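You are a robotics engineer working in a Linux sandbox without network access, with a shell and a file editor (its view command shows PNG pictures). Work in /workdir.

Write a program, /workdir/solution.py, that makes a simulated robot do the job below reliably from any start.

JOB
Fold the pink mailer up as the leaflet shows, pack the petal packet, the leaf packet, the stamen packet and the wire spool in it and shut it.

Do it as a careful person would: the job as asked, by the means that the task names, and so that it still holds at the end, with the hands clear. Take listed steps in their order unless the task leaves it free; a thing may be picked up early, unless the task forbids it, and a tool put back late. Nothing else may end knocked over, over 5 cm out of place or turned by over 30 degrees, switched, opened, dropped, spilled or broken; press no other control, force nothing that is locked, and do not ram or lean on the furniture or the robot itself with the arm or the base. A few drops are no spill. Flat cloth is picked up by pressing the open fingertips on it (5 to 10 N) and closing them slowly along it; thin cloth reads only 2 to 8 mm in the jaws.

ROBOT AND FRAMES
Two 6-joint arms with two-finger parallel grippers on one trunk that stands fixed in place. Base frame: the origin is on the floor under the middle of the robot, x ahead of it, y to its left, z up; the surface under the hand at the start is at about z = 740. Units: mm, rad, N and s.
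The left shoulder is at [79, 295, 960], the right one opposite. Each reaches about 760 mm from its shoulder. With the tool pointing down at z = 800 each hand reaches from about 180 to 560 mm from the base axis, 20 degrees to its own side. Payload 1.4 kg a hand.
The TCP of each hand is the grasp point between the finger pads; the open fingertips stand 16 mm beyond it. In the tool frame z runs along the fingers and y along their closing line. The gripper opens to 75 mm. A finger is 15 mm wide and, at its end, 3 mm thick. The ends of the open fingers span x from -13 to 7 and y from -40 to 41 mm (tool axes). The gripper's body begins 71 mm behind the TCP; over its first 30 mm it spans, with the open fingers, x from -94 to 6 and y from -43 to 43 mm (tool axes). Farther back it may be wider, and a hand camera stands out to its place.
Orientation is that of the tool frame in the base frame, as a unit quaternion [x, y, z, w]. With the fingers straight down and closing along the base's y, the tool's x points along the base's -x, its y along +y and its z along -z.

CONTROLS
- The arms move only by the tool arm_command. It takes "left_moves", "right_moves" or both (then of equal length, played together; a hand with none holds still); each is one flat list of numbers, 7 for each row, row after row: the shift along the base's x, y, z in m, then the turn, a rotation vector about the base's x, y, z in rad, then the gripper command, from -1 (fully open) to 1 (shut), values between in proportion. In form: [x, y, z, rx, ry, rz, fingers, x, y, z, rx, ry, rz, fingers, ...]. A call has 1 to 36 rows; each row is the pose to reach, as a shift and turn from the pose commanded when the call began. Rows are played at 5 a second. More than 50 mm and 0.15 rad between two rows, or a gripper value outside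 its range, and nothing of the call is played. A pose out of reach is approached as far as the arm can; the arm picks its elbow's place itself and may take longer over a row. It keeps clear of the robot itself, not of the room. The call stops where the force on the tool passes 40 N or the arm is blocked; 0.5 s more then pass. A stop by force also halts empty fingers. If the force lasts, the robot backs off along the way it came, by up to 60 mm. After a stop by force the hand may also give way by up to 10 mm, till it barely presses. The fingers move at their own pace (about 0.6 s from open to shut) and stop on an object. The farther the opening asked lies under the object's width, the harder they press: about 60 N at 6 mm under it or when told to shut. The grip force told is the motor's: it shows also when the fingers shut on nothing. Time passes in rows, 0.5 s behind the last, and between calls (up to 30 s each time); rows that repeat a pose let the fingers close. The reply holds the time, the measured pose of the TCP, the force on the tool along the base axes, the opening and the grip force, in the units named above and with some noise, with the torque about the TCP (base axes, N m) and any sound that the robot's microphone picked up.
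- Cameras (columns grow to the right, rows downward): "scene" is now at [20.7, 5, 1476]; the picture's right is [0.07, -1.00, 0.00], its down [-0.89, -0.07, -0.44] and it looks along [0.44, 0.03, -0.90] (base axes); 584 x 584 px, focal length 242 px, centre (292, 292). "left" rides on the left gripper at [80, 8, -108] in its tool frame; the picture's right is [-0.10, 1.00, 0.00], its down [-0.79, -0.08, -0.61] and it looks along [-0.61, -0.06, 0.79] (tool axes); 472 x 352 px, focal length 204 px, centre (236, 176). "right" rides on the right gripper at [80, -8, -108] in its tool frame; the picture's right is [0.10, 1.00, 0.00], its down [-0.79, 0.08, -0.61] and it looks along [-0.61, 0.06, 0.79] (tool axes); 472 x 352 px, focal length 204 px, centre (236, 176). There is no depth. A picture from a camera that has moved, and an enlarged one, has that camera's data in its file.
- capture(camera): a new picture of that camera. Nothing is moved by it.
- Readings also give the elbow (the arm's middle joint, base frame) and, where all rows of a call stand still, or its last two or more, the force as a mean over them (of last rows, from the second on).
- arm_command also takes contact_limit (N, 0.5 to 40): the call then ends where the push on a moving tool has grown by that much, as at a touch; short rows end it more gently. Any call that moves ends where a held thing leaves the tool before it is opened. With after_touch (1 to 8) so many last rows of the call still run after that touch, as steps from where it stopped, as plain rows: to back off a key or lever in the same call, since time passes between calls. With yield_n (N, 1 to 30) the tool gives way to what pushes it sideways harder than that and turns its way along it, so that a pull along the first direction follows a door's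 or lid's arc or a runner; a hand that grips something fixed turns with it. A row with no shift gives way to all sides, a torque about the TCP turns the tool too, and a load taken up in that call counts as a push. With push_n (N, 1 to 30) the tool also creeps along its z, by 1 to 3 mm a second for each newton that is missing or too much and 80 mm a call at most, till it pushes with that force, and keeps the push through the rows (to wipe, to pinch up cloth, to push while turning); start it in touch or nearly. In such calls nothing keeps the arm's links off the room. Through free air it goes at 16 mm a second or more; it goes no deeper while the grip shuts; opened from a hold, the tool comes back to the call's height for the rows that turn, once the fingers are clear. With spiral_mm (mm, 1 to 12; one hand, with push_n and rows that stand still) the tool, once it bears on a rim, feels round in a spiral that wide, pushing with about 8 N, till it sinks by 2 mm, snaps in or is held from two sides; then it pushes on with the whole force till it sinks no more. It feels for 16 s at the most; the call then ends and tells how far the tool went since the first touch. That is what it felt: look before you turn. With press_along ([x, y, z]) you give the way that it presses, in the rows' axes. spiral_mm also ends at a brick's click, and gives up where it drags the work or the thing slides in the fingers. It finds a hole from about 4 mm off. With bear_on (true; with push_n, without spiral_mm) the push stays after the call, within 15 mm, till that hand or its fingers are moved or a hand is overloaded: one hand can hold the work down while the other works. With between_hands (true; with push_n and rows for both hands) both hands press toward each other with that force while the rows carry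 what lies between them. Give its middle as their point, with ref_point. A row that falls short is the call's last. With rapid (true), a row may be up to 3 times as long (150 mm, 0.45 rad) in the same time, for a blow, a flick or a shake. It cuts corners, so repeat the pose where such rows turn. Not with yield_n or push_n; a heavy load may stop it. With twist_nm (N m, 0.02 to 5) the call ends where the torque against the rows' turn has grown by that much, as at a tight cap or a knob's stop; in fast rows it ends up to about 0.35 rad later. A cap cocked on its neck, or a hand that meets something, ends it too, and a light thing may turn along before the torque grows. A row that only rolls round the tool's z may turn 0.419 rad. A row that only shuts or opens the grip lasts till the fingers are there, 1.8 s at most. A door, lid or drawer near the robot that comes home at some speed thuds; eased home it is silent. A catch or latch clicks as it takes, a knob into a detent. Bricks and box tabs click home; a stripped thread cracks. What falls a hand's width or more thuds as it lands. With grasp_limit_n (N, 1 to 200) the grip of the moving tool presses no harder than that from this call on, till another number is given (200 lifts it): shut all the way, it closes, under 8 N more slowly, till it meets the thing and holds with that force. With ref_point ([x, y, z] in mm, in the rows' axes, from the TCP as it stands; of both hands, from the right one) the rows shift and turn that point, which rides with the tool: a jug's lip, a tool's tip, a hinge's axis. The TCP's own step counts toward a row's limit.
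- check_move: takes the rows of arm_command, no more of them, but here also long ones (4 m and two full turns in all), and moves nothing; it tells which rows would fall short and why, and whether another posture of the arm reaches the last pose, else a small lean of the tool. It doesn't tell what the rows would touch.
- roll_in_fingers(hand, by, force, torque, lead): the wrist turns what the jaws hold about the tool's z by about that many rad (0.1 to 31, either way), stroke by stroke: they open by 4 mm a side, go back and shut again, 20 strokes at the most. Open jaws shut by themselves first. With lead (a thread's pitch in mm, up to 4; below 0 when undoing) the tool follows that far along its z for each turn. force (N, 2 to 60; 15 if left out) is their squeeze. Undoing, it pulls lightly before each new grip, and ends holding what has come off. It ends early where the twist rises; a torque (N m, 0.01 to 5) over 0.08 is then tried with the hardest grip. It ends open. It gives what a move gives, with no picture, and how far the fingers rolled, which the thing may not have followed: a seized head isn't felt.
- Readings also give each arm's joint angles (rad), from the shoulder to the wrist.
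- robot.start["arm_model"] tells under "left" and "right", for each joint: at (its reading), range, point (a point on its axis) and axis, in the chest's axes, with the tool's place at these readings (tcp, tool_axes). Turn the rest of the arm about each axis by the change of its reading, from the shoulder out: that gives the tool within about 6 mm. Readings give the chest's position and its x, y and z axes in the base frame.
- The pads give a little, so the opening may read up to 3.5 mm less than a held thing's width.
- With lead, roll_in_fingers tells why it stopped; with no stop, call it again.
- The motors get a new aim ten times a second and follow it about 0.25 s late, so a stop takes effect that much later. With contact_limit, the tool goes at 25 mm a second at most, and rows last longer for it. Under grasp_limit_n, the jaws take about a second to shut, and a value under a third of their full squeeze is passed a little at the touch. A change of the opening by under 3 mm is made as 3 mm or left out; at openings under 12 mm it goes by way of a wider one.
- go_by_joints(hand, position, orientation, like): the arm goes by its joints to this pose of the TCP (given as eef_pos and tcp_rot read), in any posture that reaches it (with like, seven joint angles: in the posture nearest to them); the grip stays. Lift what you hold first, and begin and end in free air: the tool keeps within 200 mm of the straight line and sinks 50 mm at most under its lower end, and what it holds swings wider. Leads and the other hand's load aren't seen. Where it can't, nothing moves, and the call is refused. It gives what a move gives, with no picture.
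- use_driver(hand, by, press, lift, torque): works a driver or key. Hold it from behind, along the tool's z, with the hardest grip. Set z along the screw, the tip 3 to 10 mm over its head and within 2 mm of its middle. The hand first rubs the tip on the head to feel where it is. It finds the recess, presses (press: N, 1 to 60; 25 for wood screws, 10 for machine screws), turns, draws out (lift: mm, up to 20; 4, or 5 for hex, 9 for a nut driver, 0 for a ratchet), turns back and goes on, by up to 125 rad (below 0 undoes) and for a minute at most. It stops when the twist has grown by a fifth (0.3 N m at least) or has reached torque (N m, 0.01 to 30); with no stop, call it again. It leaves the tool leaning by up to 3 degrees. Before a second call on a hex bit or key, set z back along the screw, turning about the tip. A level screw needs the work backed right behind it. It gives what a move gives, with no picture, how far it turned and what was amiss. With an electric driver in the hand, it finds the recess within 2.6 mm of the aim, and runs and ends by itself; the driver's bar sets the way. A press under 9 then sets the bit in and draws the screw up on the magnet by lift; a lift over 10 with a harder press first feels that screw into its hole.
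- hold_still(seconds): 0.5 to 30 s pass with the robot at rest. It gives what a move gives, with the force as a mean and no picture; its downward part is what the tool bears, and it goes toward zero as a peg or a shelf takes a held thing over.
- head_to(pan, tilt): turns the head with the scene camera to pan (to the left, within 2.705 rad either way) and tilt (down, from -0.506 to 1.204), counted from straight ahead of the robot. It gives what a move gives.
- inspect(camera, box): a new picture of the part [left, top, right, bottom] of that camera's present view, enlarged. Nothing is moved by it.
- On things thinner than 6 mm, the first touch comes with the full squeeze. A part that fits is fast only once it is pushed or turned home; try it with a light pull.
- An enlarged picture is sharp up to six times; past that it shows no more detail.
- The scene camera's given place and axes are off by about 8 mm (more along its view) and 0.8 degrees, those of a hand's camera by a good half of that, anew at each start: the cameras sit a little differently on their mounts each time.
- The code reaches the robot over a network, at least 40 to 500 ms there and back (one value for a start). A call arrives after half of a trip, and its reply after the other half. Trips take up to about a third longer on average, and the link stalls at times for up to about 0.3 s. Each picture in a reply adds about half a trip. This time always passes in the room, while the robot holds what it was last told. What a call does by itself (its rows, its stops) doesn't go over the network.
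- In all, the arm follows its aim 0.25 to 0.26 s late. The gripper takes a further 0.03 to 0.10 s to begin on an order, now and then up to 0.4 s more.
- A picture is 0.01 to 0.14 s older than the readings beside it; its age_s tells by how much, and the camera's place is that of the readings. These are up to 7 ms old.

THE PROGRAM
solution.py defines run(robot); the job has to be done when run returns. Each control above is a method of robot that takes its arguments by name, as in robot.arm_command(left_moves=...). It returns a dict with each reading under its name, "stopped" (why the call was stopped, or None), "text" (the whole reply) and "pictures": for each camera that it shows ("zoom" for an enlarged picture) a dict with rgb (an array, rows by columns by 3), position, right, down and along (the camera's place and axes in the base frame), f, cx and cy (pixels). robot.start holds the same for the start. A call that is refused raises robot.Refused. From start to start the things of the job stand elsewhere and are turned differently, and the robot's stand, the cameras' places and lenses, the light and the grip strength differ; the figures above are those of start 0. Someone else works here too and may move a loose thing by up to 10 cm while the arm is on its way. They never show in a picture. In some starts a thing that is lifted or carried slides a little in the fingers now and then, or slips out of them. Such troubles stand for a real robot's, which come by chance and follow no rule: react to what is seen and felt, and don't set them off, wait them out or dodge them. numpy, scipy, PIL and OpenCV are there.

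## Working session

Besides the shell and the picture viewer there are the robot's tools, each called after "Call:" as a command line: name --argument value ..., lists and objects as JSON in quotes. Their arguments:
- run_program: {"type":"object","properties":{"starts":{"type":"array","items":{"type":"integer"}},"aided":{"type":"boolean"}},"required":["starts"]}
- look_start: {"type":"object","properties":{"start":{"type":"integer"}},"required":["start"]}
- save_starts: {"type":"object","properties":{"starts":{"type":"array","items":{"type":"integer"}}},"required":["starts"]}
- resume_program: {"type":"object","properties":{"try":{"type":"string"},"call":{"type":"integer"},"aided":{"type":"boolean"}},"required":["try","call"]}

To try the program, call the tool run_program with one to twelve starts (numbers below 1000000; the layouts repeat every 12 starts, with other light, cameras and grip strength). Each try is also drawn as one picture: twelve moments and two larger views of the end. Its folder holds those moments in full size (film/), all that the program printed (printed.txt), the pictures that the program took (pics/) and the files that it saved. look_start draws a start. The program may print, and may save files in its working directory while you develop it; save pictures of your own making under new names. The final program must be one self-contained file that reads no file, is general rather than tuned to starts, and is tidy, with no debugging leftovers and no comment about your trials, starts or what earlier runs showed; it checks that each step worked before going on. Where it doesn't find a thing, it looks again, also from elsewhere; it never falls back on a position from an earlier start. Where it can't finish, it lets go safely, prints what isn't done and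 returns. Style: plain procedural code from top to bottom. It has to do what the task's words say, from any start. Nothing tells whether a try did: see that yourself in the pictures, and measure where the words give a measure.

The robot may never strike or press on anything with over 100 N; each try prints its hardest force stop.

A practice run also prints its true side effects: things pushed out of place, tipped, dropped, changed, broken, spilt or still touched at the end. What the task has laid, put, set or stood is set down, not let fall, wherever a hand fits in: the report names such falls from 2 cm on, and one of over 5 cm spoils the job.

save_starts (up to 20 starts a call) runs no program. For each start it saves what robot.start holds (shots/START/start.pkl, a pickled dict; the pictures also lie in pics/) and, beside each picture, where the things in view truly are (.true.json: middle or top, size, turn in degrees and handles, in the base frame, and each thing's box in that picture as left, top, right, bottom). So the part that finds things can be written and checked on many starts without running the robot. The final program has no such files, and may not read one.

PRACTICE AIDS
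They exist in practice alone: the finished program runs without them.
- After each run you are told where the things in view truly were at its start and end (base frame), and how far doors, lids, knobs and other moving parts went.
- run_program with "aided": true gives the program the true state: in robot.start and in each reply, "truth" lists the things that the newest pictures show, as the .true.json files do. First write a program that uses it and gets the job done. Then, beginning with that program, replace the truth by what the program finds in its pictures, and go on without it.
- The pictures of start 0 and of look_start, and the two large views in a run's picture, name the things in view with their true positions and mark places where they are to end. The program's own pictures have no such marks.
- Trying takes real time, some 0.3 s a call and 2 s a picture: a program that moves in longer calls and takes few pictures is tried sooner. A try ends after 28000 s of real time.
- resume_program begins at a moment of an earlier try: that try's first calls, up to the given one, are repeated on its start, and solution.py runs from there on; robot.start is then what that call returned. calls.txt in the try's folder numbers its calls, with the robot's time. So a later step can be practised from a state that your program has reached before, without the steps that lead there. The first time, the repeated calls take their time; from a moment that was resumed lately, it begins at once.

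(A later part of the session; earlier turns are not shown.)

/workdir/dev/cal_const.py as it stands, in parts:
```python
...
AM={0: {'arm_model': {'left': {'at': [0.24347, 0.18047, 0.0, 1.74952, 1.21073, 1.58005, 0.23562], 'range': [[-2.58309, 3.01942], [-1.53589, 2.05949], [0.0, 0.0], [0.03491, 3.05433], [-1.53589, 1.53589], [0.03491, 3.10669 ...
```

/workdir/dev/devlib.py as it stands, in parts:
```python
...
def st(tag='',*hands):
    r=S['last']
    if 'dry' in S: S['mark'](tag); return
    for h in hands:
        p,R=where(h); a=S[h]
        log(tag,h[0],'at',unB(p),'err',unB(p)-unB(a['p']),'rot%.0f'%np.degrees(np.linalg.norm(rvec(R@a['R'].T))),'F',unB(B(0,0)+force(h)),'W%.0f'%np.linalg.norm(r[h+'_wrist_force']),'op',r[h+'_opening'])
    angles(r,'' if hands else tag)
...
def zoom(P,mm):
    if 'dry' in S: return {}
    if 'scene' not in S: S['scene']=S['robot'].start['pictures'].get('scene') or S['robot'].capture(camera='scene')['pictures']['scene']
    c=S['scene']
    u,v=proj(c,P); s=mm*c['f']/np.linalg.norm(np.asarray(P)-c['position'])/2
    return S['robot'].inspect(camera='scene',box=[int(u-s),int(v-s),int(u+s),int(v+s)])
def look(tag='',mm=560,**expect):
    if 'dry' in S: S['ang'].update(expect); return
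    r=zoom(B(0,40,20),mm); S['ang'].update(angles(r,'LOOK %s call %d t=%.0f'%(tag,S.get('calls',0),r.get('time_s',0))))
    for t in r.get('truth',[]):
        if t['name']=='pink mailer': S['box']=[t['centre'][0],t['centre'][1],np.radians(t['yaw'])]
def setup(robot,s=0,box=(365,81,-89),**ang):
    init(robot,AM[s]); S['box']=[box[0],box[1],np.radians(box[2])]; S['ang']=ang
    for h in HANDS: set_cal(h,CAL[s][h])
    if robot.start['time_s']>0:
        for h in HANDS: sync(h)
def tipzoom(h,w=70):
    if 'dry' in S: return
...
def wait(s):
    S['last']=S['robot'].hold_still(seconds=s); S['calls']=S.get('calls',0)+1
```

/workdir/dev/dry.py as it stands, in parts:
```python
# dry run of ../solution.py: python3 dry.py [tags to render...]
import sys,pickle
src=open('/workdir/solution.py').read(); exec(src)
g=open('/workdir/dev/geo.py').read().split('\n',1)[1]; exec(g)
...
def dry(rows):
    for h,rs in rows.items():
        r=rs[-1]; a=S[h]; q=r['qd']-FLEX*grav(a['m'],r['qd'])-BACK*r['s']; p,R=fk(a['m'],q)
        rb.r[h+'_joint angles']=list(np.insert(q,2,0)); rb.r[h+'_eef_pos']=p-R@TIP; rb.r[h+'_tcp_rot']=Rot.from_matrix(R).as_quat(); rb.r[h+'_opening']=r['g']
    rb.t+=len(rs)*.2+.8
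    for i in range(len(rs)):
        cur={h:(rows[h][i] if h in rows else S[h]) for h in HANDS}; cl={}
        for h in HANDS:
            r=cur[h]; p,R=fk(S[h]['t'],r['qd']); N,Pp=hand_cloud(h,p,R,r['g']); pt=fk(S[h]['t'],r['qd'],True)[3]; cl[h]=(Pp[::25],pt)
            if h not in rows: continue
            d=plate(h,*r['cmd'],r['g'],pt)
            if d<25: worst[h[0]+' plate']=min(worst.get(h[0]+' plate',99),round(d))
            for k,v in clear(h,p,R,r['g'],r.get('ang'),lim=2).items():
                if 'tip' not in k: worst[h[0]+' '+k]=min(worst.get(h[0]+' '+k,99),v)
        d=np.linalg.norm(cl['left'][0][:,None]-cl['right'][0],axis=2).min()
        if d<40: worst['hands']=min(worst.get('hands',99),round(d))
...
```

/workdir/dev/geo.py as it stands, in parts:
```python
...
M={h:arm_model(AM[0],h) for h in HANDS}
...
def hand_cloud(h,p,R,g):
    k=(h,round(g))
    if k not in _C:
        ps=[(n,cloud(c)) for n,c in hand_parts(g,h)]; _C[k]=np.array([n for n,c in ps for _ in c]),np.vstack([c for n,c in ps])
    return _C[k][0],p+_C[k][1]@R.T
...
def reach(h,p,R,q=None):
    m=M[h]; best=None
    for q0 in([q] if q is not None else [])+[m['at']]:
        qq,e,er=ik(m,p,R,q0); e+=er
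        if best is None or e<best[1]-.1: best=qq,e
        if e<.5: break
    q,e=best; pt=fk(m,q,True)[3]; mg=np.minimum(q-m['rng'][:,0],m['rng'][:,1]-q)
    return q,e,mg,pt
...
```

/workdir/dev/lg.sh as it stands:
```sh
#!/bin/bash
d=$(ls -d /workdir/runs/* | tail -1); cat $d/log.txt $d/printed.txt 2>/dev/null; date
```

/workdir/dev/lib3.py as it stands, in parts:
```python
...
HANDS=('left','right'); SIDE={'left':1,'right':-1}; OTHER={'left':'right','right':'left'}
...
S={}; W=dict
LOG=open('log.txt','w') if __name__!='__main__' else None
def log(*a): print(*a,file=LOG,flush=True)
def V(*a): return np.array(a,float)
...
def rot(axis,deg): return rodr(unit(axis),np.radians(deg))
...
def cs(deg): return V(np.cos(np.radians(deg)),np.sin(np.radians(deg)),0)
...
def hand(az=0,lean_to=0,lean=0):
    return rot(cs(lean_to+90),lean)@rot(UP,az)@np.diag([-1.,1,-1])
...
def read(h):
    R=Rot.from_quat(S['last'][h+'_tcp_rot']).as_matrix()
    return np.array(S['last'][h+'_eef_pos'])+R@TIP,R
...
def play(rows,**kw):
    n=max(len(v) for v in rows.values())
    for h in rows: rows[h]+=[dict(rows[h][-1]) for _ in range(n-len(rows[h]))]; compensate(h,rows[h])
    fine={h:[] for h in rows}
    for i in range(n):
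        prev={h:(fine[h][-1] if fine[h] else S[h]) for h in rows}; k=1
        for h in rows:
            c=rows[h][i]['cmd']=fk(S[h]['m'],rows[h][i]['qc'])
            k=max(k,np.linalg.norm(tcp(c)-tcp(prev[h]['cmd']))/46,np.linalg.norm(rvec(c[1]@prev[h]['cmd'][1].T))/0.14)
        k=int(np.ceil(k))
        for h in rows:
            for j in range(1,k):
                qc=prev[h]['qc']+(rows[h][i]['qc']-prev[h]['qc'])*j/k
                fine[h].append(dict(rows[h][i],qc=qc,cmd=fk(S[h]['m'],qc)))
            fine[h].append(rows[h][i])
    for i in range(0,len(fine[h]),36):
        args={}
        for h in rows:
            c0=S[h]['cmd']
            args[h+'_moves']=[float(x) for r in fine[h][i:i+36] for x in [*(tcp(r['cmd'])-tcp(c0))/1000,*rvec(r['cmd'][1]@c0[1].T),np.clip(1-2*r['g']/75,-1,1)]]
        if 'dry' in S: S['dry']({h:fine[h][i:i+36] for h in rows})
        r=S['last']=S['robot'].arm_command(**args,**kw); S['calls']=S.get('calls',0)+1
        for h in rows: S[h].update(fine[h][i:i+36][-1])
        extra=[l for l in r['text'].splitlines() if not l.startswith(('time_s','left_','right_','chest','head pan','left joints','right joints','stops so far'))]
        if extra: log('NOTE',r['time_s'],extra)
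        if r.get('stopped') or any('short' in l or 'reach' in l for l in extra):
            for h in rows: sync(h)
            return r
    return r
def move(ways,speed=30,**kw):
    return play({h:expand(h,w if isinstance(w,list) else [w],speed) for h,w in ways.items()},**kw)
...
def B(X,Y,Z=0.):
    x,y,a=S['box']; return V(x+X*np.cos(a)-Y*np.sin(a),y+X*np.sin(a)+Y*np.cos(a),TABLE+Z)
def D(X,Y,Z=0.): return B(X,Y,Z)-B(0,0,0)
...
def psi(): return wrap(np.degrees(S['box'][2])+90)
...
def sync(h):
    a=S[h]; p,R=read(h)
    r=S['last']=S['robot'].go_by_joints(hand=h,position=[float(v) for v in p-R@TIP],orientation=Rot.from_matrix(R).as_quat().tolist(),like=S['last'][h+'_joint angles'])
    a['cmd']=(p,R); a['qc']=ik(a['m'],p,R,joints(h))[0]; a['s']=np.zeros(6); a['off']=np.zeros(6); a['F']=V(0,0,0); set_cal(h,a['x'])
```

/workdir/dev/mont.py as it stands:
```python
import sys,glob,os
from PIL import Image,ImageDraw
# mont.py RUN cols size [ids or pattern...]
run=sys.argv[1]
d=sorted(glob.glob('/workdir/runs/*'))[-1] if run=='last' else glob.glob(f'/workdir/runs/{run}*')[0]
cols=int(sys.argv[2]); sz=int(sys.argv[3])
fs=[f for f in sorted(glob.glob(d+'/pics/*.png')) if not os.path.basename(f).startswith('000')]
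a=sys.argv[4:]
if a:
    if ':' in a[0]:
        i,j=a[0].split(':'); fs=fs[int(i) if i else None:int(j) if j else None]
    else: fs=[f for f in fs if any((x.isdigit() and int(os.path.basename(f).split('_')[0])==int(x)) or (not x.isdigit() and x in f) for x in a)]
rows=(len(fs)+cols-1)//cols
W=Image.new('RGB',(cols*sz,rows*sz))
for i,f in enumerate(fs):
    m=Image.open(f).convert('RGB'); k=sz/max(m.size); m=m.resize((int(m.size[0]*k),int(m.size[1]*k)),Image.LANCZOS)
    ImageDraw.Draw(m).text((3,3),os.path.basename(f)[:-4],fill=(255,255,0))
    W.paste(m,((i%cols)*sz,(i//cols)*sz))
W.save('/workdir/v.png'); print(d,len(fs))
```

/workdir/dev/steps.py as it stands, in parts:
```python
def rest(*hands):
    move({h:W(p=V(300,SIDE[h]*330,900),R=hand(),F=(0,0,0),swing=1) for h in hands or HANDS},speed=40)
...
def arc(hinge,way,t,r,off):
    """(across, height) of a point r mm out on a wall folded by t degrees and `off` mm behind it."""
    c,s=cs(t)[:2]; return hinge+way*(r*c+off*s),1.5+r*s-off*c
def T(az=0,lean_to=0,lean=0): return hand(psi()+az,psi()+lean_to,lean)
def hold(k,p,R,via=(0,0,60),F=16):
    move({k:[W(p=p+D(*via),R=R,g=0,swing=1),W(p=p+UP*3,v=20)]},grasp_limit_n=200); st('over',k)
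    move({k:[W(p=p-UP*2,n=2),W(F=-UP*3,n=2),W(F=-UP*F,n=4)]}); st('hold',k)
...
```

View /workdir/v.png

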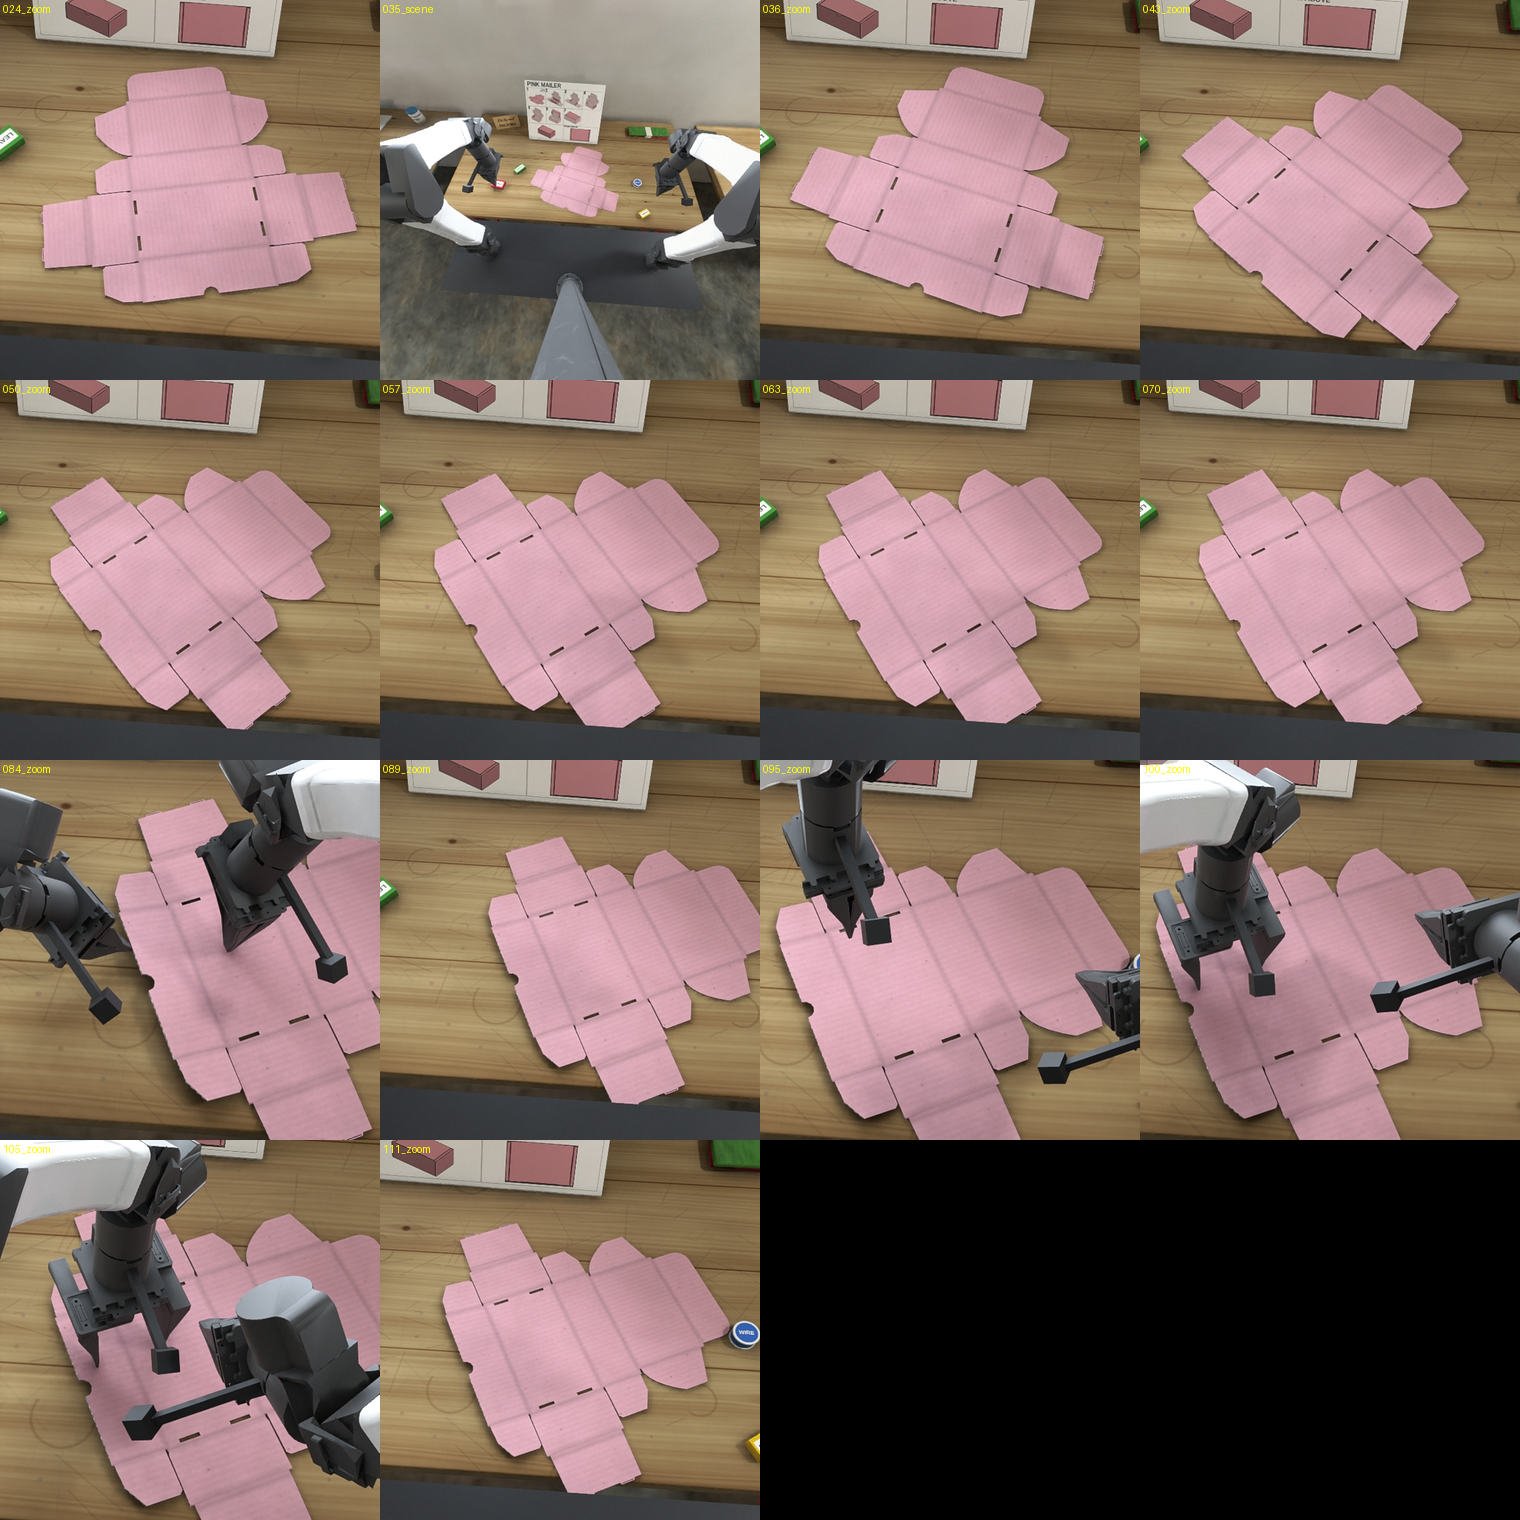

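```bash
cd /workdir/dev
python3 - <<'E'
exec(open('geo.py').read())
print(np.array(AM[0]['arm_model']['right']['range']), AM[0]['arm_model']['right']['at']); print(M['right']['pt'])
np.set_printoptions(precision=2)
S['box']=[408,-25,np.radians(-155)]
R=hand(psi(),psi()-90,50)
m=M['right']
for p in (B(152,172,9),B(76,155,38),B(72,50,80)):
    q,e,mg,pt=reach('right',p,R); print(p,q,e,pt[3],pt[4])
E
ls ../runs/020_start0; cat ../runs/020_start0/pics/100_zoom.json | head -c 600; sed -n 52,58p ../runs/020_start0/calls.txt
```

```text
[[-2.6  3. ]
 [-1.5  2.1]
 [ 0.   0. ]
 [ 0.   3.1]
 [-1.5  1.5]
 [ 0.   3.1]
 [-2.1  2.1]] [0.72169, 0.1871, 0.0, 1.56573, 1.38632, 1.55945, 0.70913]
[[  60.  -300.   919.1]
 [  75.  -286.8  960. ]
 [ 111.9 -254.3 1219.4]
 [ 300.9  -88.  1234. ]
 [ 330.7  -61.8 1160.1]
 [ 300.9  -87.5 1124.8]]
[ 342.93 -245.12  749.  ] [-0.25  0.67  2.93 -1.2   1.07  1.09] 1.4781624272233018e-05 [ 186.3  -331.76  920.5 ] [ 263.14 -351.1   892.98]
[ 404.63 -197.6   778.  ] [ 0.01  0.48  2.74 -0.91  1.25  1.29] 9.367499073128597e-06 [ 242.25 -297.3   945.25] [ 323.44 -296.12  924.24]
[ 363.88 -100.74  820.  ] [ 0.47  0.19  2.81 -0.73  1.6   1.59] 4.2188991013450416e-05 [ 205.51 -225.49  984.74] [ 278.57 -188.1   967.41]
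calls.txt
film
film.png
log.txt
pics
printed.txt
solution.py
{"position": [20.3, 5.0, 1476.0], "right": [0.0737, -0.9973, 0.0], "down": [-0.8942, -0.0661, -0.4427], "along": [0.4415, 0.0326, -0.8967], "f": 1054.4, "cx": 143.8, "cy": 366.1, "age_s": 0.103}52 119.3 s inspect
53 124.6 s arm_command
54 128.1 s arm_command
55 130.6 s arm_command
56 133.1 s arm_command
57 135.9 s arm_command
58 138.4 s arm_command
```

```bash
cd /workdir/dev; python3 - <<'E'
s=open('lib3.py').read()
s=s.replace("""            for h in rows: sync(h)
            return r""","""            for h in HANDS: sync(h)
            raise Stop(r.get('stopped'))""")
s=s.replace("def log(*a)","class Stop(Exception): pass\ndef log(*a)")
open('lib3.py','w').write(s)
s=open('steps.py').read()
s=s[:s.index('def hold(')]
s+='''def spring(t,length,rest=0):
    """Moment (N mm) of a crease of this length that rests at `rest` degrees and is folded to t."""
    return length*np.radians(np.clip(t-rest,0,17+0.37*max(t-17,0)))
def lower_finger(p,R,g):
    s=np.sign(R[2,1])*g/2; return W(p=p+R[:,1]*s,R=R,g=g,at=[0,-s,0])
def hold(k,p,R,via=(0,0,60),F=16):
    move({k:[W(p=p+D(*via),R=R,g=0,at=(0,0,0),swing=1),W(p=p+UP*3,v=20)]},grasp_limit_n=200)
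    move({k:[W(p=p-UP*2,n=2),W(F=-UP*3,n=2),W(F=-UP*F,n=4)]}); st('hold',k)
def front_wall():
    L,Rt=HANDS; pin=B(60,-118-7+75,3)
    def rolled(a,g=75):
        R=rot(D(-1,0),a-2.3)@T(90); return W(p=pin-R[:,1]*np.sign(R[:,1]@D(0,1))*g/2,R=R)
    w=rolled(0); Rs=T(90,180,68); inner=np.sign(w['R'][:,1]@D(0,1))
    move({Rt:[W(p=w['p']+UP*70,R=w['R'],g=75,swing=1),W(p=w['p']+UP*4,v=20)],L:[W(lower_finger(B(-62,-135,60),Rs,75),swing=1),W(lower_finger(B(-62,-130,8),Rs,75),v=20)]}); st('ready',L,Rt)
    move({Rt:[W(p=w['p'],n=2),W(F=-UP*15,n=3),W(n=1),W(rolled(0,70),g=0,n=6)]},grasp_limit_n=10); st('shut',Rt)
    g=S['last'][Rt+'_opening'] if 'dry' not in S else 66
    move({Rt:[W(rolled(a,g),at=[0,inner*33,0],n=1) for a in(7,14,20)],L:[W(n=4),W(lower_finger(B(-62,-100,8),Rs,75),n=2),W(by=UP*3,n=1)]}); st('under',L,Rt)
    move({Rt:[W(by=D(0,-7,2),g=75,F=(0,0,0),n=4),W(by=D(0,15,50))]}); st('released')
    hold(Rt,B(-10,24,3),T(90))
    def way(ts,R,g,rest=0):
        return [W(lower_finger(B(-55,*arc(-56.5,-1,t,48,3+(g==0))),R(t),g),F=spring(t,205,rest)/48*D(0,*cs(90-t)[:2]),v=12,ang={'front':t}) for t in ts]
    flat=lambda t:Rs; steep=lambda t:T(90,180,np.clip(180-t,40,55))
    for ts in((25,35,50),(65,80,95)): move({L:way(ts,flat,75)}); st(ts[-1],L,Rt)
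    move({L:way((80,65,50),flat,75,50)+[W(lower_finger(B(-55,-125,25),Rs,75)),W(p=B(-55,-125,25),R=steep(0),g=0)]}); st('back',L)
    for ts in((45,65,80,100),(110,120,130),(138,145)): move({L:way(ts,steep,0,50)}); st(ts[-1],L,Rt)
    zoom(B(0,0,60),400); wait(6); st('held',L,Rt)
    move({L:way((130,115,100,85,70),steep,0,85)+[W(by=D(0,-30,70),ang={})],Rt:[W(n=10),W(F=(0,0,0),n=2),W(by=UP*90,ang={'front':86})]}); st('off')
def lift_front(k,X,z):
    R=T(-90 if psi()>-30 and k=='left' else 90)
    move({k:[W(p=B(X,-58,100),R=R,g=60,at=(0,0,0),swing=1),W(p=B(X,-58,25),v=20)]})
    move({k:[W(g=0,n=5),W(by=D(0,0,z),v=15,ang={'skip':1})]},grasp_limit_n=30); st('lifted',k)
    return R
def put_and_hold(k,X,R):
    move({k:[W(p=B(X,-58,25),v=15,ang={'skip':1})]}); st('put',k)
    inner=np.sign(R[:,1]@D(0,1))
    move({k:[W(g=75,n=4),W(p=B(X,-58,9),R=rot(D(-1,0),5)@R,v=8),W(by=-UP*4,n=2),W(F=-UP*16,at=[0,inner*39,0],n=4)]}); st('hold',k)
def back_wall():
    L,Rt=HANDS; Rs=T(0,-90,50)
    move({Rt:[W(p=B(155,172,80),R=Rs,g=0,at=(0,0,0),swing=1),W(p=B(152,172,9),v=20)]}); st('ready',Rt)
    R=lift_front(L,-25,85); zoom(B(0,60,40),450)
    move({Rt:[W(p=B(131,172,9),v=10,ang={'skip':1})]+[W(p=B(*p),v=10,ang={'skip':1}) for p in((126,170,28),(112,165,42),(76,155,42))]}); st('under',Rt)
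    put_and_hold(L,-25,R); zoom(B(0,60,40),450)
    def way(ts,rest=0):
        r=lambda t:np.interp(t,[25,100,145],[98,78,62])
        return [W(p=B(72,*arc(56.5,1,t,r(t),6)),F=(spring(t,205,rest)+24*cs(t)[0])/r(t)*D(0,*cs(90+t)[:2]),v=12,ang={'wingR':55,'back':t,'lid':min(0,110-t)}) for t in ts]
    for ts in((40,55),(70,85,100),(110,120,130),(138,145)): move({Rt:way(ts)}); st(ts[-1],L,Rt)
    zoom(B(0,0,60),400); wait(6); st('held',L,Rt)
    move({Rt:way((130,115,100,85,70),85)+[W(by=D(90,0,20),F=(0,0,0),ang={})]}); st('off',Rt)
    move({L:[W(F=(0,0,0),n=2),W(by=D(0,-5,90),ang={'back':86,'lid':-15})]})
'''
open('steps.py','w').write(s)
E
cat > e14.py <<'E'
def run(robot):
    setup(robot,box=(384,37,-146))
    front_wall(); rest(); look('F',front=86)
    assert S['ang']['front']>70
    back_wall(); rest(); look('K',back=86,lid=-15,wingR=30)
E
./mk.sh lib3.py cal_const.py card.py devlib.py steps.py e14.py; python3 dry.py under 146 2>&1
```

```text
ready t=5 n=1 {'hands': 22}
shut t=9 n=2 {'hands': 23}
under t=11 n=3 {'hands': 27}
released t=13 n=4 {'hands': 31}
hold t=19 n=6 {}
50 t=22 n=7 {}
95 t=24 n=8 {'hands': 20}
back t=27 n=9 {'hands': 22}
100 t=31 n=10 {}
130 t=34 n=11 {'hands': 25}
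145 t=36 n=12 {'hands': 15}
held t=42 n=12 {}
UNREACHABLE right [405.7  22.7 827.4] 9 2 [ 7.3 12.4  4.5 14.8 15.6  1.4]
off t=47 n=13 {'hands': 20}
ready t=56 n=15 {}
lifted t=63 n=17 {'l front/fing': -18}
under t=67 n=18 {}
put t=70 n=19 {}
hold t=73 n=20 {}
55 t=76 n=21 {'r lid/fing': -3, 'r wingR/body': -4, 'r wingR/fing': -26}
100 t=79 n=22 {'r lid/fing': -3, 'r wingR/fing': -17}
130 t=81 n=23 {'r lid/fing': 2, 'r plate': 18, 'r wingR/fing': 2}
145 t=83 n=24 {'r plate': 9, 'r lid/fing': 2}
held t=89 n=24 {}
off t=95 n=25 {'r plate': 14, 'r lid/fing': -3, 'r wingR/fing': -17}
end t=101 n=27 {}
```

```bash
cd /workdir/dev; python3 - <<'E'
s=open('dry.py').read()
s=s.replace("cl[h]=(Pp[::25],pt)","cl[h]=(hand_cloud(h,*r['cmd'],r['g'])[1][::3],Pp[::3])")
s=s.replace("d=np.linalg.norm(cl['left'][0][:,None]-cl['right'][0],axis=2).min()","d=min(cKDTree(cl['left'][k]).query(cl['right'][k],distance_upper_bound=60)[0].min() for k in(0,1))")
s=s.replace("import sys,pickle","import sys,pickle\nfrom scipy.spatial import cKDTree")
open('dry.py','w').write(s)
s=open('steps.py').read()
s=s.replace("hold(Rt,B(-10,24,3),T(90))","hold(Rt,B(-5,26,3),T(90,-25,17))").replace("np.clip(180-t,40,55)","np.clip(180-t,48,55)")
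s=s.replace("pin=B(60,","pin=B(68,").replace("B(-62,","B(-68,")
s=s.replace("W(p=B(72,*arc(56.5,1,t,r(t),6)),F=","W(p=B(72,*arc(56.5,1,t,r(t),6)),R=T(0,-90,np.interp(t,[100,130],[50,40])),F=")
open('steps.py','w').write(s)
E
./mk.sh lib3.py cal_const.py card.py devlib.py steps.py e14.py; python3 dry.py under 145 2>&1
```

```text
ready t=5 n=1 {'hands': 26}
shut t=9 n=2 {'hands': 36, 'r plate': 24}
under t=11 n=3 {'hands': 36}
released t=13 n=4 {'hands': 36}
hold t=19 n=6 {}
50 t=21 n=7 {}
95 t=23 n=8 {'hands': 25}
back t=27 n=9 {'hands': 31}
100 t=31 n=10 {}
130 t=33 n=11 {'hands': 20}
145 t=35 n=12 {'hands': 15}
held t=41 n=12 {}
off t=46 n=13 {'hands': 25}
ready t=54 n=15 {}
lifted t=62 n=17 {'l front/fing': -18}
under t=66 n=18 {}
put t=68 n=19 {}
hold t=72 n=20 {}
55 t=75 n=21 {'r lid/fing': -3, 'r wingR/fing': -26, 'r wingR/body': -4}
100 t=78 n=22 {'r lid/fing': -3, 'r wingR/fing': -17}
130 t=81 n=23 {'r lid/fing': 2}
145 t=83 n=24 {'r plate': 19}
held t=89 n=24 {}
off t=95 n=25 {'r lid/fing': -3, 'r wingR/fing': -17}
end t=101 n=27 {}
```

```bash
cd /workdir/dev; sed -i "s/hold(Rt,B(-5,26,3),T(90,-25,17))/hold(Rt,B(0,26,3),T(90,-30,25))/; s/lower_finger(B(-55,\*arc/lower_finger(B(-60,*arc/; s/B(-55,-125/B(-60,-125/g" steps.py; ./mk.sh lib3.py cal_const.py card.py devlib.py steps.py e14.py; python3 dry.py 2>&1 | grep -E "hands|UNR"; grep -n inspect ../runs/020_start0/calls.txt | head -8
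```

```text
ready t=5 n=1 {'hands': 26}
shut t=9 n=2 {'hands': 36, 'r plate': 24}
under t=11 n=3 {'hands': 36}
released t=13 n=4 {'hands': 36}
95 t=23 n=8 {'hands': 34}
back t=27 n=9 {'hands': 40}
130 t=33 n=11 {'hands': 38}
145 t=35 n=12 {'hands': 37}
off t=46 n=13 {'hands': 40}
2:2 2.7 s inspect
10:10 19.6 s inspect
18:18 35.1 s inspect
27:27 54.1 s inspect
32:32 67.3 s inspect
37:37 80.4 s inspect
42:42 93.4 s inspect
47:47 106.3 s inspect
```

Call:
resume_program --try "020_start0" --call 52 --aided true

```text
start 0: the program ran to its end; ended at 223 s after 38 calls; force stops 0; side effects: none; picture: runs/021_start0/film.png
truly, at the start (base frame, mm): pink mailer middle [365.0, 81.0, 741.0], turned -89.0 degrees; petal packet middle [385.0, 404.0, 749.0], turned -99.0 degrees; pink mailer inside top [369.0, 81.0, 743.0], turned -89.0 degrees; leaf packet middle [489.0, 312.0, 748.0], turned 140.0 degrees; stamen packet middle [276.0, -341.0, 748.0], turned 123.0 degrees; wire spool middle [445.0, -329.0, 748.0], turned -89.0 degrees; pink mailer left outer wall middle [362.0, 211.0, 741.0], turned to -0.0 degrees (shut 90.0, open 0.0); pink mailer left wall top middle [361.0, 246.0, 741.0], turned to 0.0 degrees (shut 90.0, open 0.0); pink mailer left front ear middle [276.0, 199.0, 741.0], turned to -0.0 degrees (shut 90.0, open 0.0); pink mailer left inner wall middle [361.0, 280.0, 741.0], turned to 0.0 degrees (shut 90.0, open 0.0); pink mailer left back ear middle [449.0, 203.0, 741.0], turned to 0.0 degrees (shut 90.0, open 0.0); pink mailer right front ear middle [282.0, -41.0, 741.0], turned to -0.0 degrees (shut 90.0, open 0.0); pink mailer front wall middle [278.0, 79.0, 741.0], turned to 0.0 degrees (shut 90.0, open 0.0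); pink mailer right wall top middle [369.0, -84.0, 741.0], turned to 0.0 degrees (shut 90.0, open 0.0); pink mailer right outer wall middle [368.0, -49.0, 741.0], turned to -0.0 degrees (shut 90.0, open 0.0); pink mailer right inner wall middle [370.0, -118.0, 741.0], turned to 0.0 degrees (shut 90.0, open 0.0)
truly, at the end (base frame, mm): pink mailer middle [407.0, 58.0, 741.0], turned -139.0 degrees; petal packet middle [385.0, 404.0, 749.0], turned -99.0 degrees; pink mailer inside top [409.0, 55.0, 743.0], turned -139.0 degrees; leaf packet middle [489.0, 312.0, 748.0], turned 140.0 degrees; stamen packet middle [276.0, -341.0, 748.0], turned 123.0 degrees; wire spool middle [445.0, -329.0, 748.0], turned -89.0 degrees; pink mailer left front ear middle [457.0, 184.0, 771.0], turned to -1.1 degrees (shut 90.0, open 0.0); pink mailer front wall middle [366.0, 105.0, 772.0], turned to 80.0 degrees (shut 90.0, open 0.0); pink mailer right lid wing middle [438.0, -146.0, 742.0], turned to 1.0 degrees (shut 90.0, open 0.0); pink mailer right back ear middle [373.0, -86.0, 742.0], turned to 0.3 degrees (shut 90.0, open 0.0); pink mailer right inner wall middle [256.0, -72.0, 742.0], turned to -0.0 degrees (shut 90.0, open 0.0); pink mailer left outer wall middle [505.0, 143.0, 742.0], turned to 0.1 degrees (shut 90.0, open 0.0); pink mailer right wall top middle [282.0, -50.0, 742.0], turned to 0.1 degrees (shut 90.0, open 0.0); pink mailer left wall top middle [531.0, 166.0, 742.0], turned to -0.1 degrees (shut 90.0, open 0.0); pink mailer right front ear middle [275.0, 26.0, 771.0], turned to -1.1 degrees (shut 90.0, open 0.0); pink mailer left inner wall middle [557.0, 188.0, 742.0], turned to -0.1 degrees (shut 90.0, open 0.0)
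truly, parts that move: pink mailer left outer wall turns from 90 (shut) to 0 (open) degrees: -0 at the start, -0 to 0.1 on the way, 0.1 at the end; pink mailer left wall top turns from 90 (shut) to 0 (open) degrees: 0 at the start, -0.1 to 0 on the way, -0.1 at the end; pink mailer left front ear turns from 90 (shut) to 0 (open) degrees: -0 at the start, -2.9 to 0.1 on the way, -1.1 at the end; pink mailer left inner wall turns from 90 (shut) to 0 (open) degrees: 0 at the start, -0.1 to 0 on the way, -0.1 at the end; pink mailer left back ear turns from 90 (shut) to 0 (open) degrees: 0 at the start, 0 to 0.2 on the way, 0.2 at the end; pink mailer right front ear turns from 90 (shut) to 0 (open) degrees: -0 at the start, -2.9 to 0.1 on the way, -1.1 at the end; pink mailer front wall turns from 90 (shut) to 0 (open) degrees: 0 at the start, 0 to 136 on the way, 80 at the end; pink mailer right wall top turns from 90 (shut) to 0 (open) degrees: 0 at the start, 0 to 0.1 on the way, 0.1 at the end
```

```bash
cd /workdir/dev; ./lg.sh | grep -v '^ *$'; cd ..; python3 dev/mont.py last 4 380
```

```text
ready l at [ -71.  -116.1   39.9] err [-3.  -0.1 -2.9] rot1 F [0.3 0.4 0.4] W3 op 74.6
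ready r at [ 67.9 -89.6   8.3] err [-0.1 -2.1  2.8] rot0 F [-0.   0.2 -0.3] W1 op 75.0
      [([384.0, 37.0, 742.0], -146.0, 0)]
shut r at [ 67.8 -88.   -2.4] err [-0.2 -3.  -4. ] rot0 F [ -0.5   0.3 -14.7] W14 op 65.0
      [([382.0, 39.0, 742.0], -146.0, 0)]
under l at [-67.  -90.4  39.1] err [ 1.  -4.5 -6.6] rot2 F [0.2 2.6 0.5] W5 op 74.8
under r at [ 67.6 -81.4   7.2] err [-0.4 -0.4 -5.7] rot1 F [ -0.3  -0.4 -10.8] W12 op 53.1
     front=9 [([383.0, 35.0, 742.0], -148.0, 0)]
    released  [([385.0, 33.0, 743.0], -148.0, 1)]
hold r at [ 2.6 29.9  0.1] err [ 2.6  3.9 -0.9] rot1 F [ -0.7  -0.8 -18.4] W20 op 0.0
      [([385.0, 33.0, 741.0], -148.0, 0)]
50 l at [-63.2 -82.3  64.1] err [-3.2 -6.7 -7. ] rot2 F [1.3 6.1 1.8] W9 op 74.9
50 r at [ 2.7 30.4 -0.2] err [ 2.7  4.4 -1.2] rot1 F [ -0.7  -0.9 -18.9] W23 op 0.0
     front=33 [([386.0, 32.0, 741.0], -148.0, 0)]
95 l at [-60.7 -40.   84.8] err [-0.7  1.3  0.4] rot1 F [-0.2  4.2  0.2] W7 op 74.8
95 r at [ 2.7 30.4 -0.2] err [ 2.7  4.4 -1.2] rot1 F [ -0.7  -0.9 -18.9] W22 op 0.0
     front=85 
back l at [ -62.7 -121.4   27.8] err [-2.7  3.6  2.8] rot1 F [-0.1 -2.1  0.8] W2 op 0.0
     front=41 
100 l at [-60.6 -49.8  51.5] err [-0.6  2.3  2.1] rot1 F [-0.3  4.3 -1.2] W7 op 0.0
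100 r at [ 2.8 30.3 -0.2] err [ 2.8  4.3 -1.2] rot1 F [ -0.7  -0.9 -18.9] W20 op 0.0
     front=92 
130 l at [-60.8 -28.7  39.7] err [-0.8  0.  -1.2] rot1 F [ 0.2  2.9 -2.3] W4 op 0.0
130 r at [ 2.8 30.3 -0.2] err [ 2.8  4.3 -1.2] rot1 F [ -0.7  -0.9 -18.9] W21 op 0.0
     front=120 
145 l at [-60.6 -18.9  31.9] err [-0.6  0.5 -0.4] rot1 F [ 0.2  2.2 -3.9] W8 op 0.0
145 r at [ 2.  30.3  0.3] err [ 2.   4.3 -0.7] rot1 F [ -0.7  -1.  -19. ] W21 op 0.0
     front=135 
held l at [-60.3 -18.   31.5] err [-0.3  1.5 -0.8] rot0 F [ 0.   1.6 -3.4] W7 op 0.0
held r at [ 2.  30.7  0.3] err [ 2.   4.7 -0.7] rot1 F [ -0.7  -1.1 -19.3] W21 op 0.0
     frontearL=-3 frontearR=-3 
    off front=80 frontearL=-1 frontearR=-1 
    LOOK F call 15 t=0  
ready r at [150.6 173.1   8.1] err [-1.4  1.1 -0.9] rot0 F [1.9 0.7 2.6] W3 op 0.0
lifted l at [-22.7 -56.3 108. ] err [ 2.3  1.7 -2. ] rot1 F [-0.5 -0.5  0.7] W2 op 2.2
     front=75 [([387.0, 32.0, 810.0], -148.0, 15)]
under r at [ 91.2 164.   23.1] err [ 15.2   9.  -18.9] rot5 F [-2.8 -2.6  0.8] W7 op 0.0
     front=83 wingR=3 [([402.0, 60.0, 813.0], -144.0, 11)]
put l at [-40.1 -69.6  29.1] err [-15.1 -11.6   4.1] rot5 F [ 3.1  2.6 -5.2] W8 op 2.5
     front=101 wingR=8 back=2 outerR=2 [([400.0, 57.0, 751.0], -142.0, 7)]
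hold l at [-26.1 -57.2   2.8] err [-1.1  0.8 -2.2] rot1 F [ -0.1  -2.6 -17. ] W20 op 74.8
     front=80 wingR=1 back=0 outerR=0 [([407.0, 58.0, 741.0], -139.0, 0)]
55 l at [-26.2 -57.    3.2] err [-1.2  1.  -1.8] rot1 F [ -0.1  -2.6 -17.3] W21 op 74.8
55 r at [ 68.8 108.7  79.3] err [-3.2 -4.3  7.5] rot2 F [-2.4 -1.  -1.9] W5 op 0.0
100 l at [-26.2 -57.    3.2] err [-1.2  1.  -1.8] rot1 F [ -0.1  -2.6 -17.3] W21 op 74.8
100 r at [78.6 37.7 74.3] err [  6.6 -11.1  -5.1] rot3 F [0.5 0.1 0.5] W3 op 0.0
130 l at [-26.2 -57.    3.2] err [-1.2  1.  -1.8] rot1 F [ -0.1  -2.6 -17.3] W20 op 74.8
130 r at [80.6  7.9 47.4] err [ 8.6 -9.9 -9.5] rot3 F [3.9 1.4 4.5] W3 op 0.0
145 l at [-26.2 -57.    3.2] err [-1.2  1.  -1.8] rot1 F [ -0.1  -2.6 -17.3] W20 op 74.8
145 r at [94.2  4.5 22.9] err [ 22.2  -4.6 -19. ] rot6 F [-1.4 -0.7 -1.3] W2 op 0.0
held l at [-25.8 -57.3   3.3] err [-0.8  0.7 -1.7] rot1 F [ -0.1  -2.6 -17.4] W20 op 74.8
held r at [92.8  4.3 23.5] err [ 20.8  -4.9 -18.5] rot5 F [ 0.3 -0.1  0.4] W2 op 0.0
off r at [159.9  91.7 104. ] err [-2.1  0.2  3.8] rot1 F [2.  0.3 0.6] W3 op 0.0
    LOOK K call 29 t=0  
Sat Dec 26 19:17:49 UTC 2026
/workdir/runs/021_start0 8
```

View /workdir/v.png

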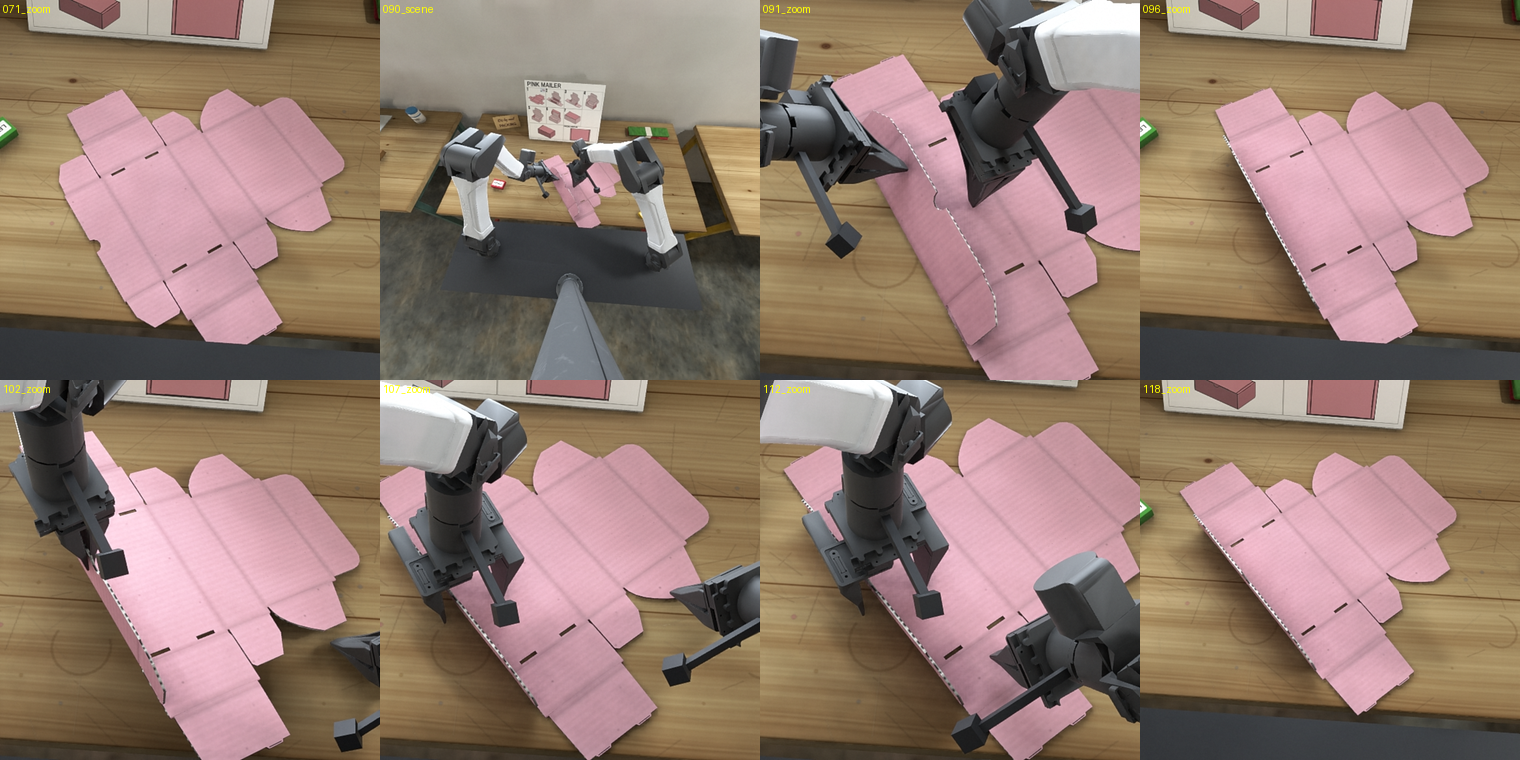

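```bash
cd /workdir/dev
python3 - <<'E'
s=open('steps.py').read()
s=s[:s.index('def back_wall(')]
s+='''def back_wall():
    L,Rt=HANDS; Rs=T(0,-90,68); no={'skip':1}
    move({Rt:[W(lower_finger(B(158,172,70),Rs,75),swing=1),W(lower_finger(B(154,172,8),Rs,75),v=20)]}); st('ready',Rt)
    R=lift_front(L,-25,90)
    move({Rt:[W(lower_finger(B(*p),Rs,75),v=10,ang=no) for p in((112,172,8),(78,165,16))]}); st('under',Rt); zoom(B(0,60,40),450)
    put_and_hold(L,-25,R); zoom(B(0,60,40),450)
    def push(t,r,rest): return (spring(t,205,rest)+24*cs(t)[0])/r*D(0,*cs(90+t)[:2])
    def side(ts,rest=0):
        r=lambda t:np.interp(t,[10,80],[105,80])
        return [W(lower_finger(B(74,*arc(56.5,1,t,r(t),3)),rot(D(1,0),max(0,t-30)*.55)@Rs,75),F=push(t,r(t),rest),v=12,ang={'wingR':25,'back':t}) for t in ts]
    for ts in((20,35,50),(65,80,95)): move({Rt:side(ts)}); st(ts[-1],L,Rt)
    zoom(B(0,0,60),400)
    move({Rt:side((80,65,50,35),50)+[W(by=D(85,0,0),F=(0,0,0),ang={})]}); st('off',Rt); S['ang'].update(back=45)
    def behind(ts,rest):
        return [W(p=B(0,*arc(56.5,1,t,52,6)),R=T(60,-25,np.interp(t,[45,75,110,140],[62,65,55,40])),g=0,F=push(t,52,rest),v=12,ang={'back':t,'lid':min(0,110-t)}) for t in ts]
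    w=behind([40],99)[0]
    move({Rt:[W(p=B(150,230,60),R=w['R'],g=0,at=(0,0,0),swing=1),W(p=w['p']+D(0,70,5)),W(p=w['p'],v=15)]}); st('behind',Rt); zoom(B(0,60,60),450)
    for ts in((55,70,85,100),(110,120,130),(138,147)): move({Rt:behind(ts,45)}); st(ts[-1],L,Rt)
    zoom(B(0,0,60),400); wait(6); st('held',L,Rt)
    move({Rt:behind((130,115,100,85,70),85)+[W(by=D(60,70,10),F=(0,0,0),ang={})]}); st('off',Rt)
    move({L:[W(F=(0,0,0),n=2),W(by=D(0,-5,90),ang={'back':86,'lid':-15})]})
'''
open('steps.py','w').write(s)
E
cat > e15.py <<'E'
def run(robot):
    setup(robot,box=(385,33,-148),front=80)
    back_wall(); rest(); look('K',back=86,lid=-15,wingR=30)
E
./mk.sh lib3.py cal_const.py card.py devlib.py steps.py e15.py; python3 dry.py 95 behind 147 2>&1;  grep -n inspect ../runs/021_start0/calls.txt | tail -6
```

```text
UNREACHABLE right [ 357.1 -187.2  789. ] 0 5 [ -1.    7.2  29.4 -14.8   9.5  12.2]
UNREACHABLE right [ 357.4 -187.1  784.6] 0 5 [ -1.    7.4  29.3 -14.8   9.5  12.2]
UNREACHABLE right [ 357.5 -187.   782.8] 0 5 [ -1.    7.5  29.2 -14.8   9.5  12.1]
ready t=6 n=1 {}
lifted t=14 n=3 {'l front/fing': -18}
UNREACHABLE right [ 364.6 -182.6  782.8] 0 5 [ -0.7   7.5  29.  -14.8   9.8  12.4]
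UNREACHABLE right [ 371.7 -178.1  782.8] 0 5 [ -0.4   7.6  28.8 -14.8  10.   12.6]
UNREACHABLE right [ 378.8 -173.7  782.8] 0 4 [ -0.2   7.7  28.5 -14.8  10.2  12.8]
under t=17 n=4 {}
put t=19 n=5 {}
hold t=23 n=6 {}
50 t=27 n=7 {'r wingR/fing': -24, 'r wingR/body': 1}
95 t=30 n=8 {'r wingR/body': -4, 'r wingR/fing': -17, 'r plate': 14, 'hands': 38}
UNREACHABLE right [ 343.4 -152.5  828.9] 1 8 [  0.6   3.8  29.9 -12.3  10.3  12.6]
UNREACHABLE right [ 336.6 -156.7  828.9] 1 9 [  0.3   3.2  29.9 -11.2   9.9  12.2]
UNREACHABLE right [ 333.7 -158.5  828.9] 1 10 [  0.1   3.   29.9 -10.8   9.7  12. ]
off t=36 n=9 {'r plate': 18, 'r wingR/body': -4, 'r wingR/fing': -20}
behind t=44 n=10 {'r lid/body': -45, 'r tuck/body': -12, 'r wingR/cam': -26}
100 t=48 n=11 {'r lid/body': -37}
130 t=51 n=12 {'hands': 33}
147 t=53 n=13 {'hands': 27}
held t=59 n=13 {}
off t=65 n=14 {'hands': 30, 'r tuck/body': -15}
end t=70 n=16 {'r tuck/body': -10}
68:68 155.1 s inspect
72:72 170.4 s inspect
76:76 185.4 s inspect
80:80 195.8 s inspect
85:85 205.1 s inspect
90:90 223.0 s inspect
```

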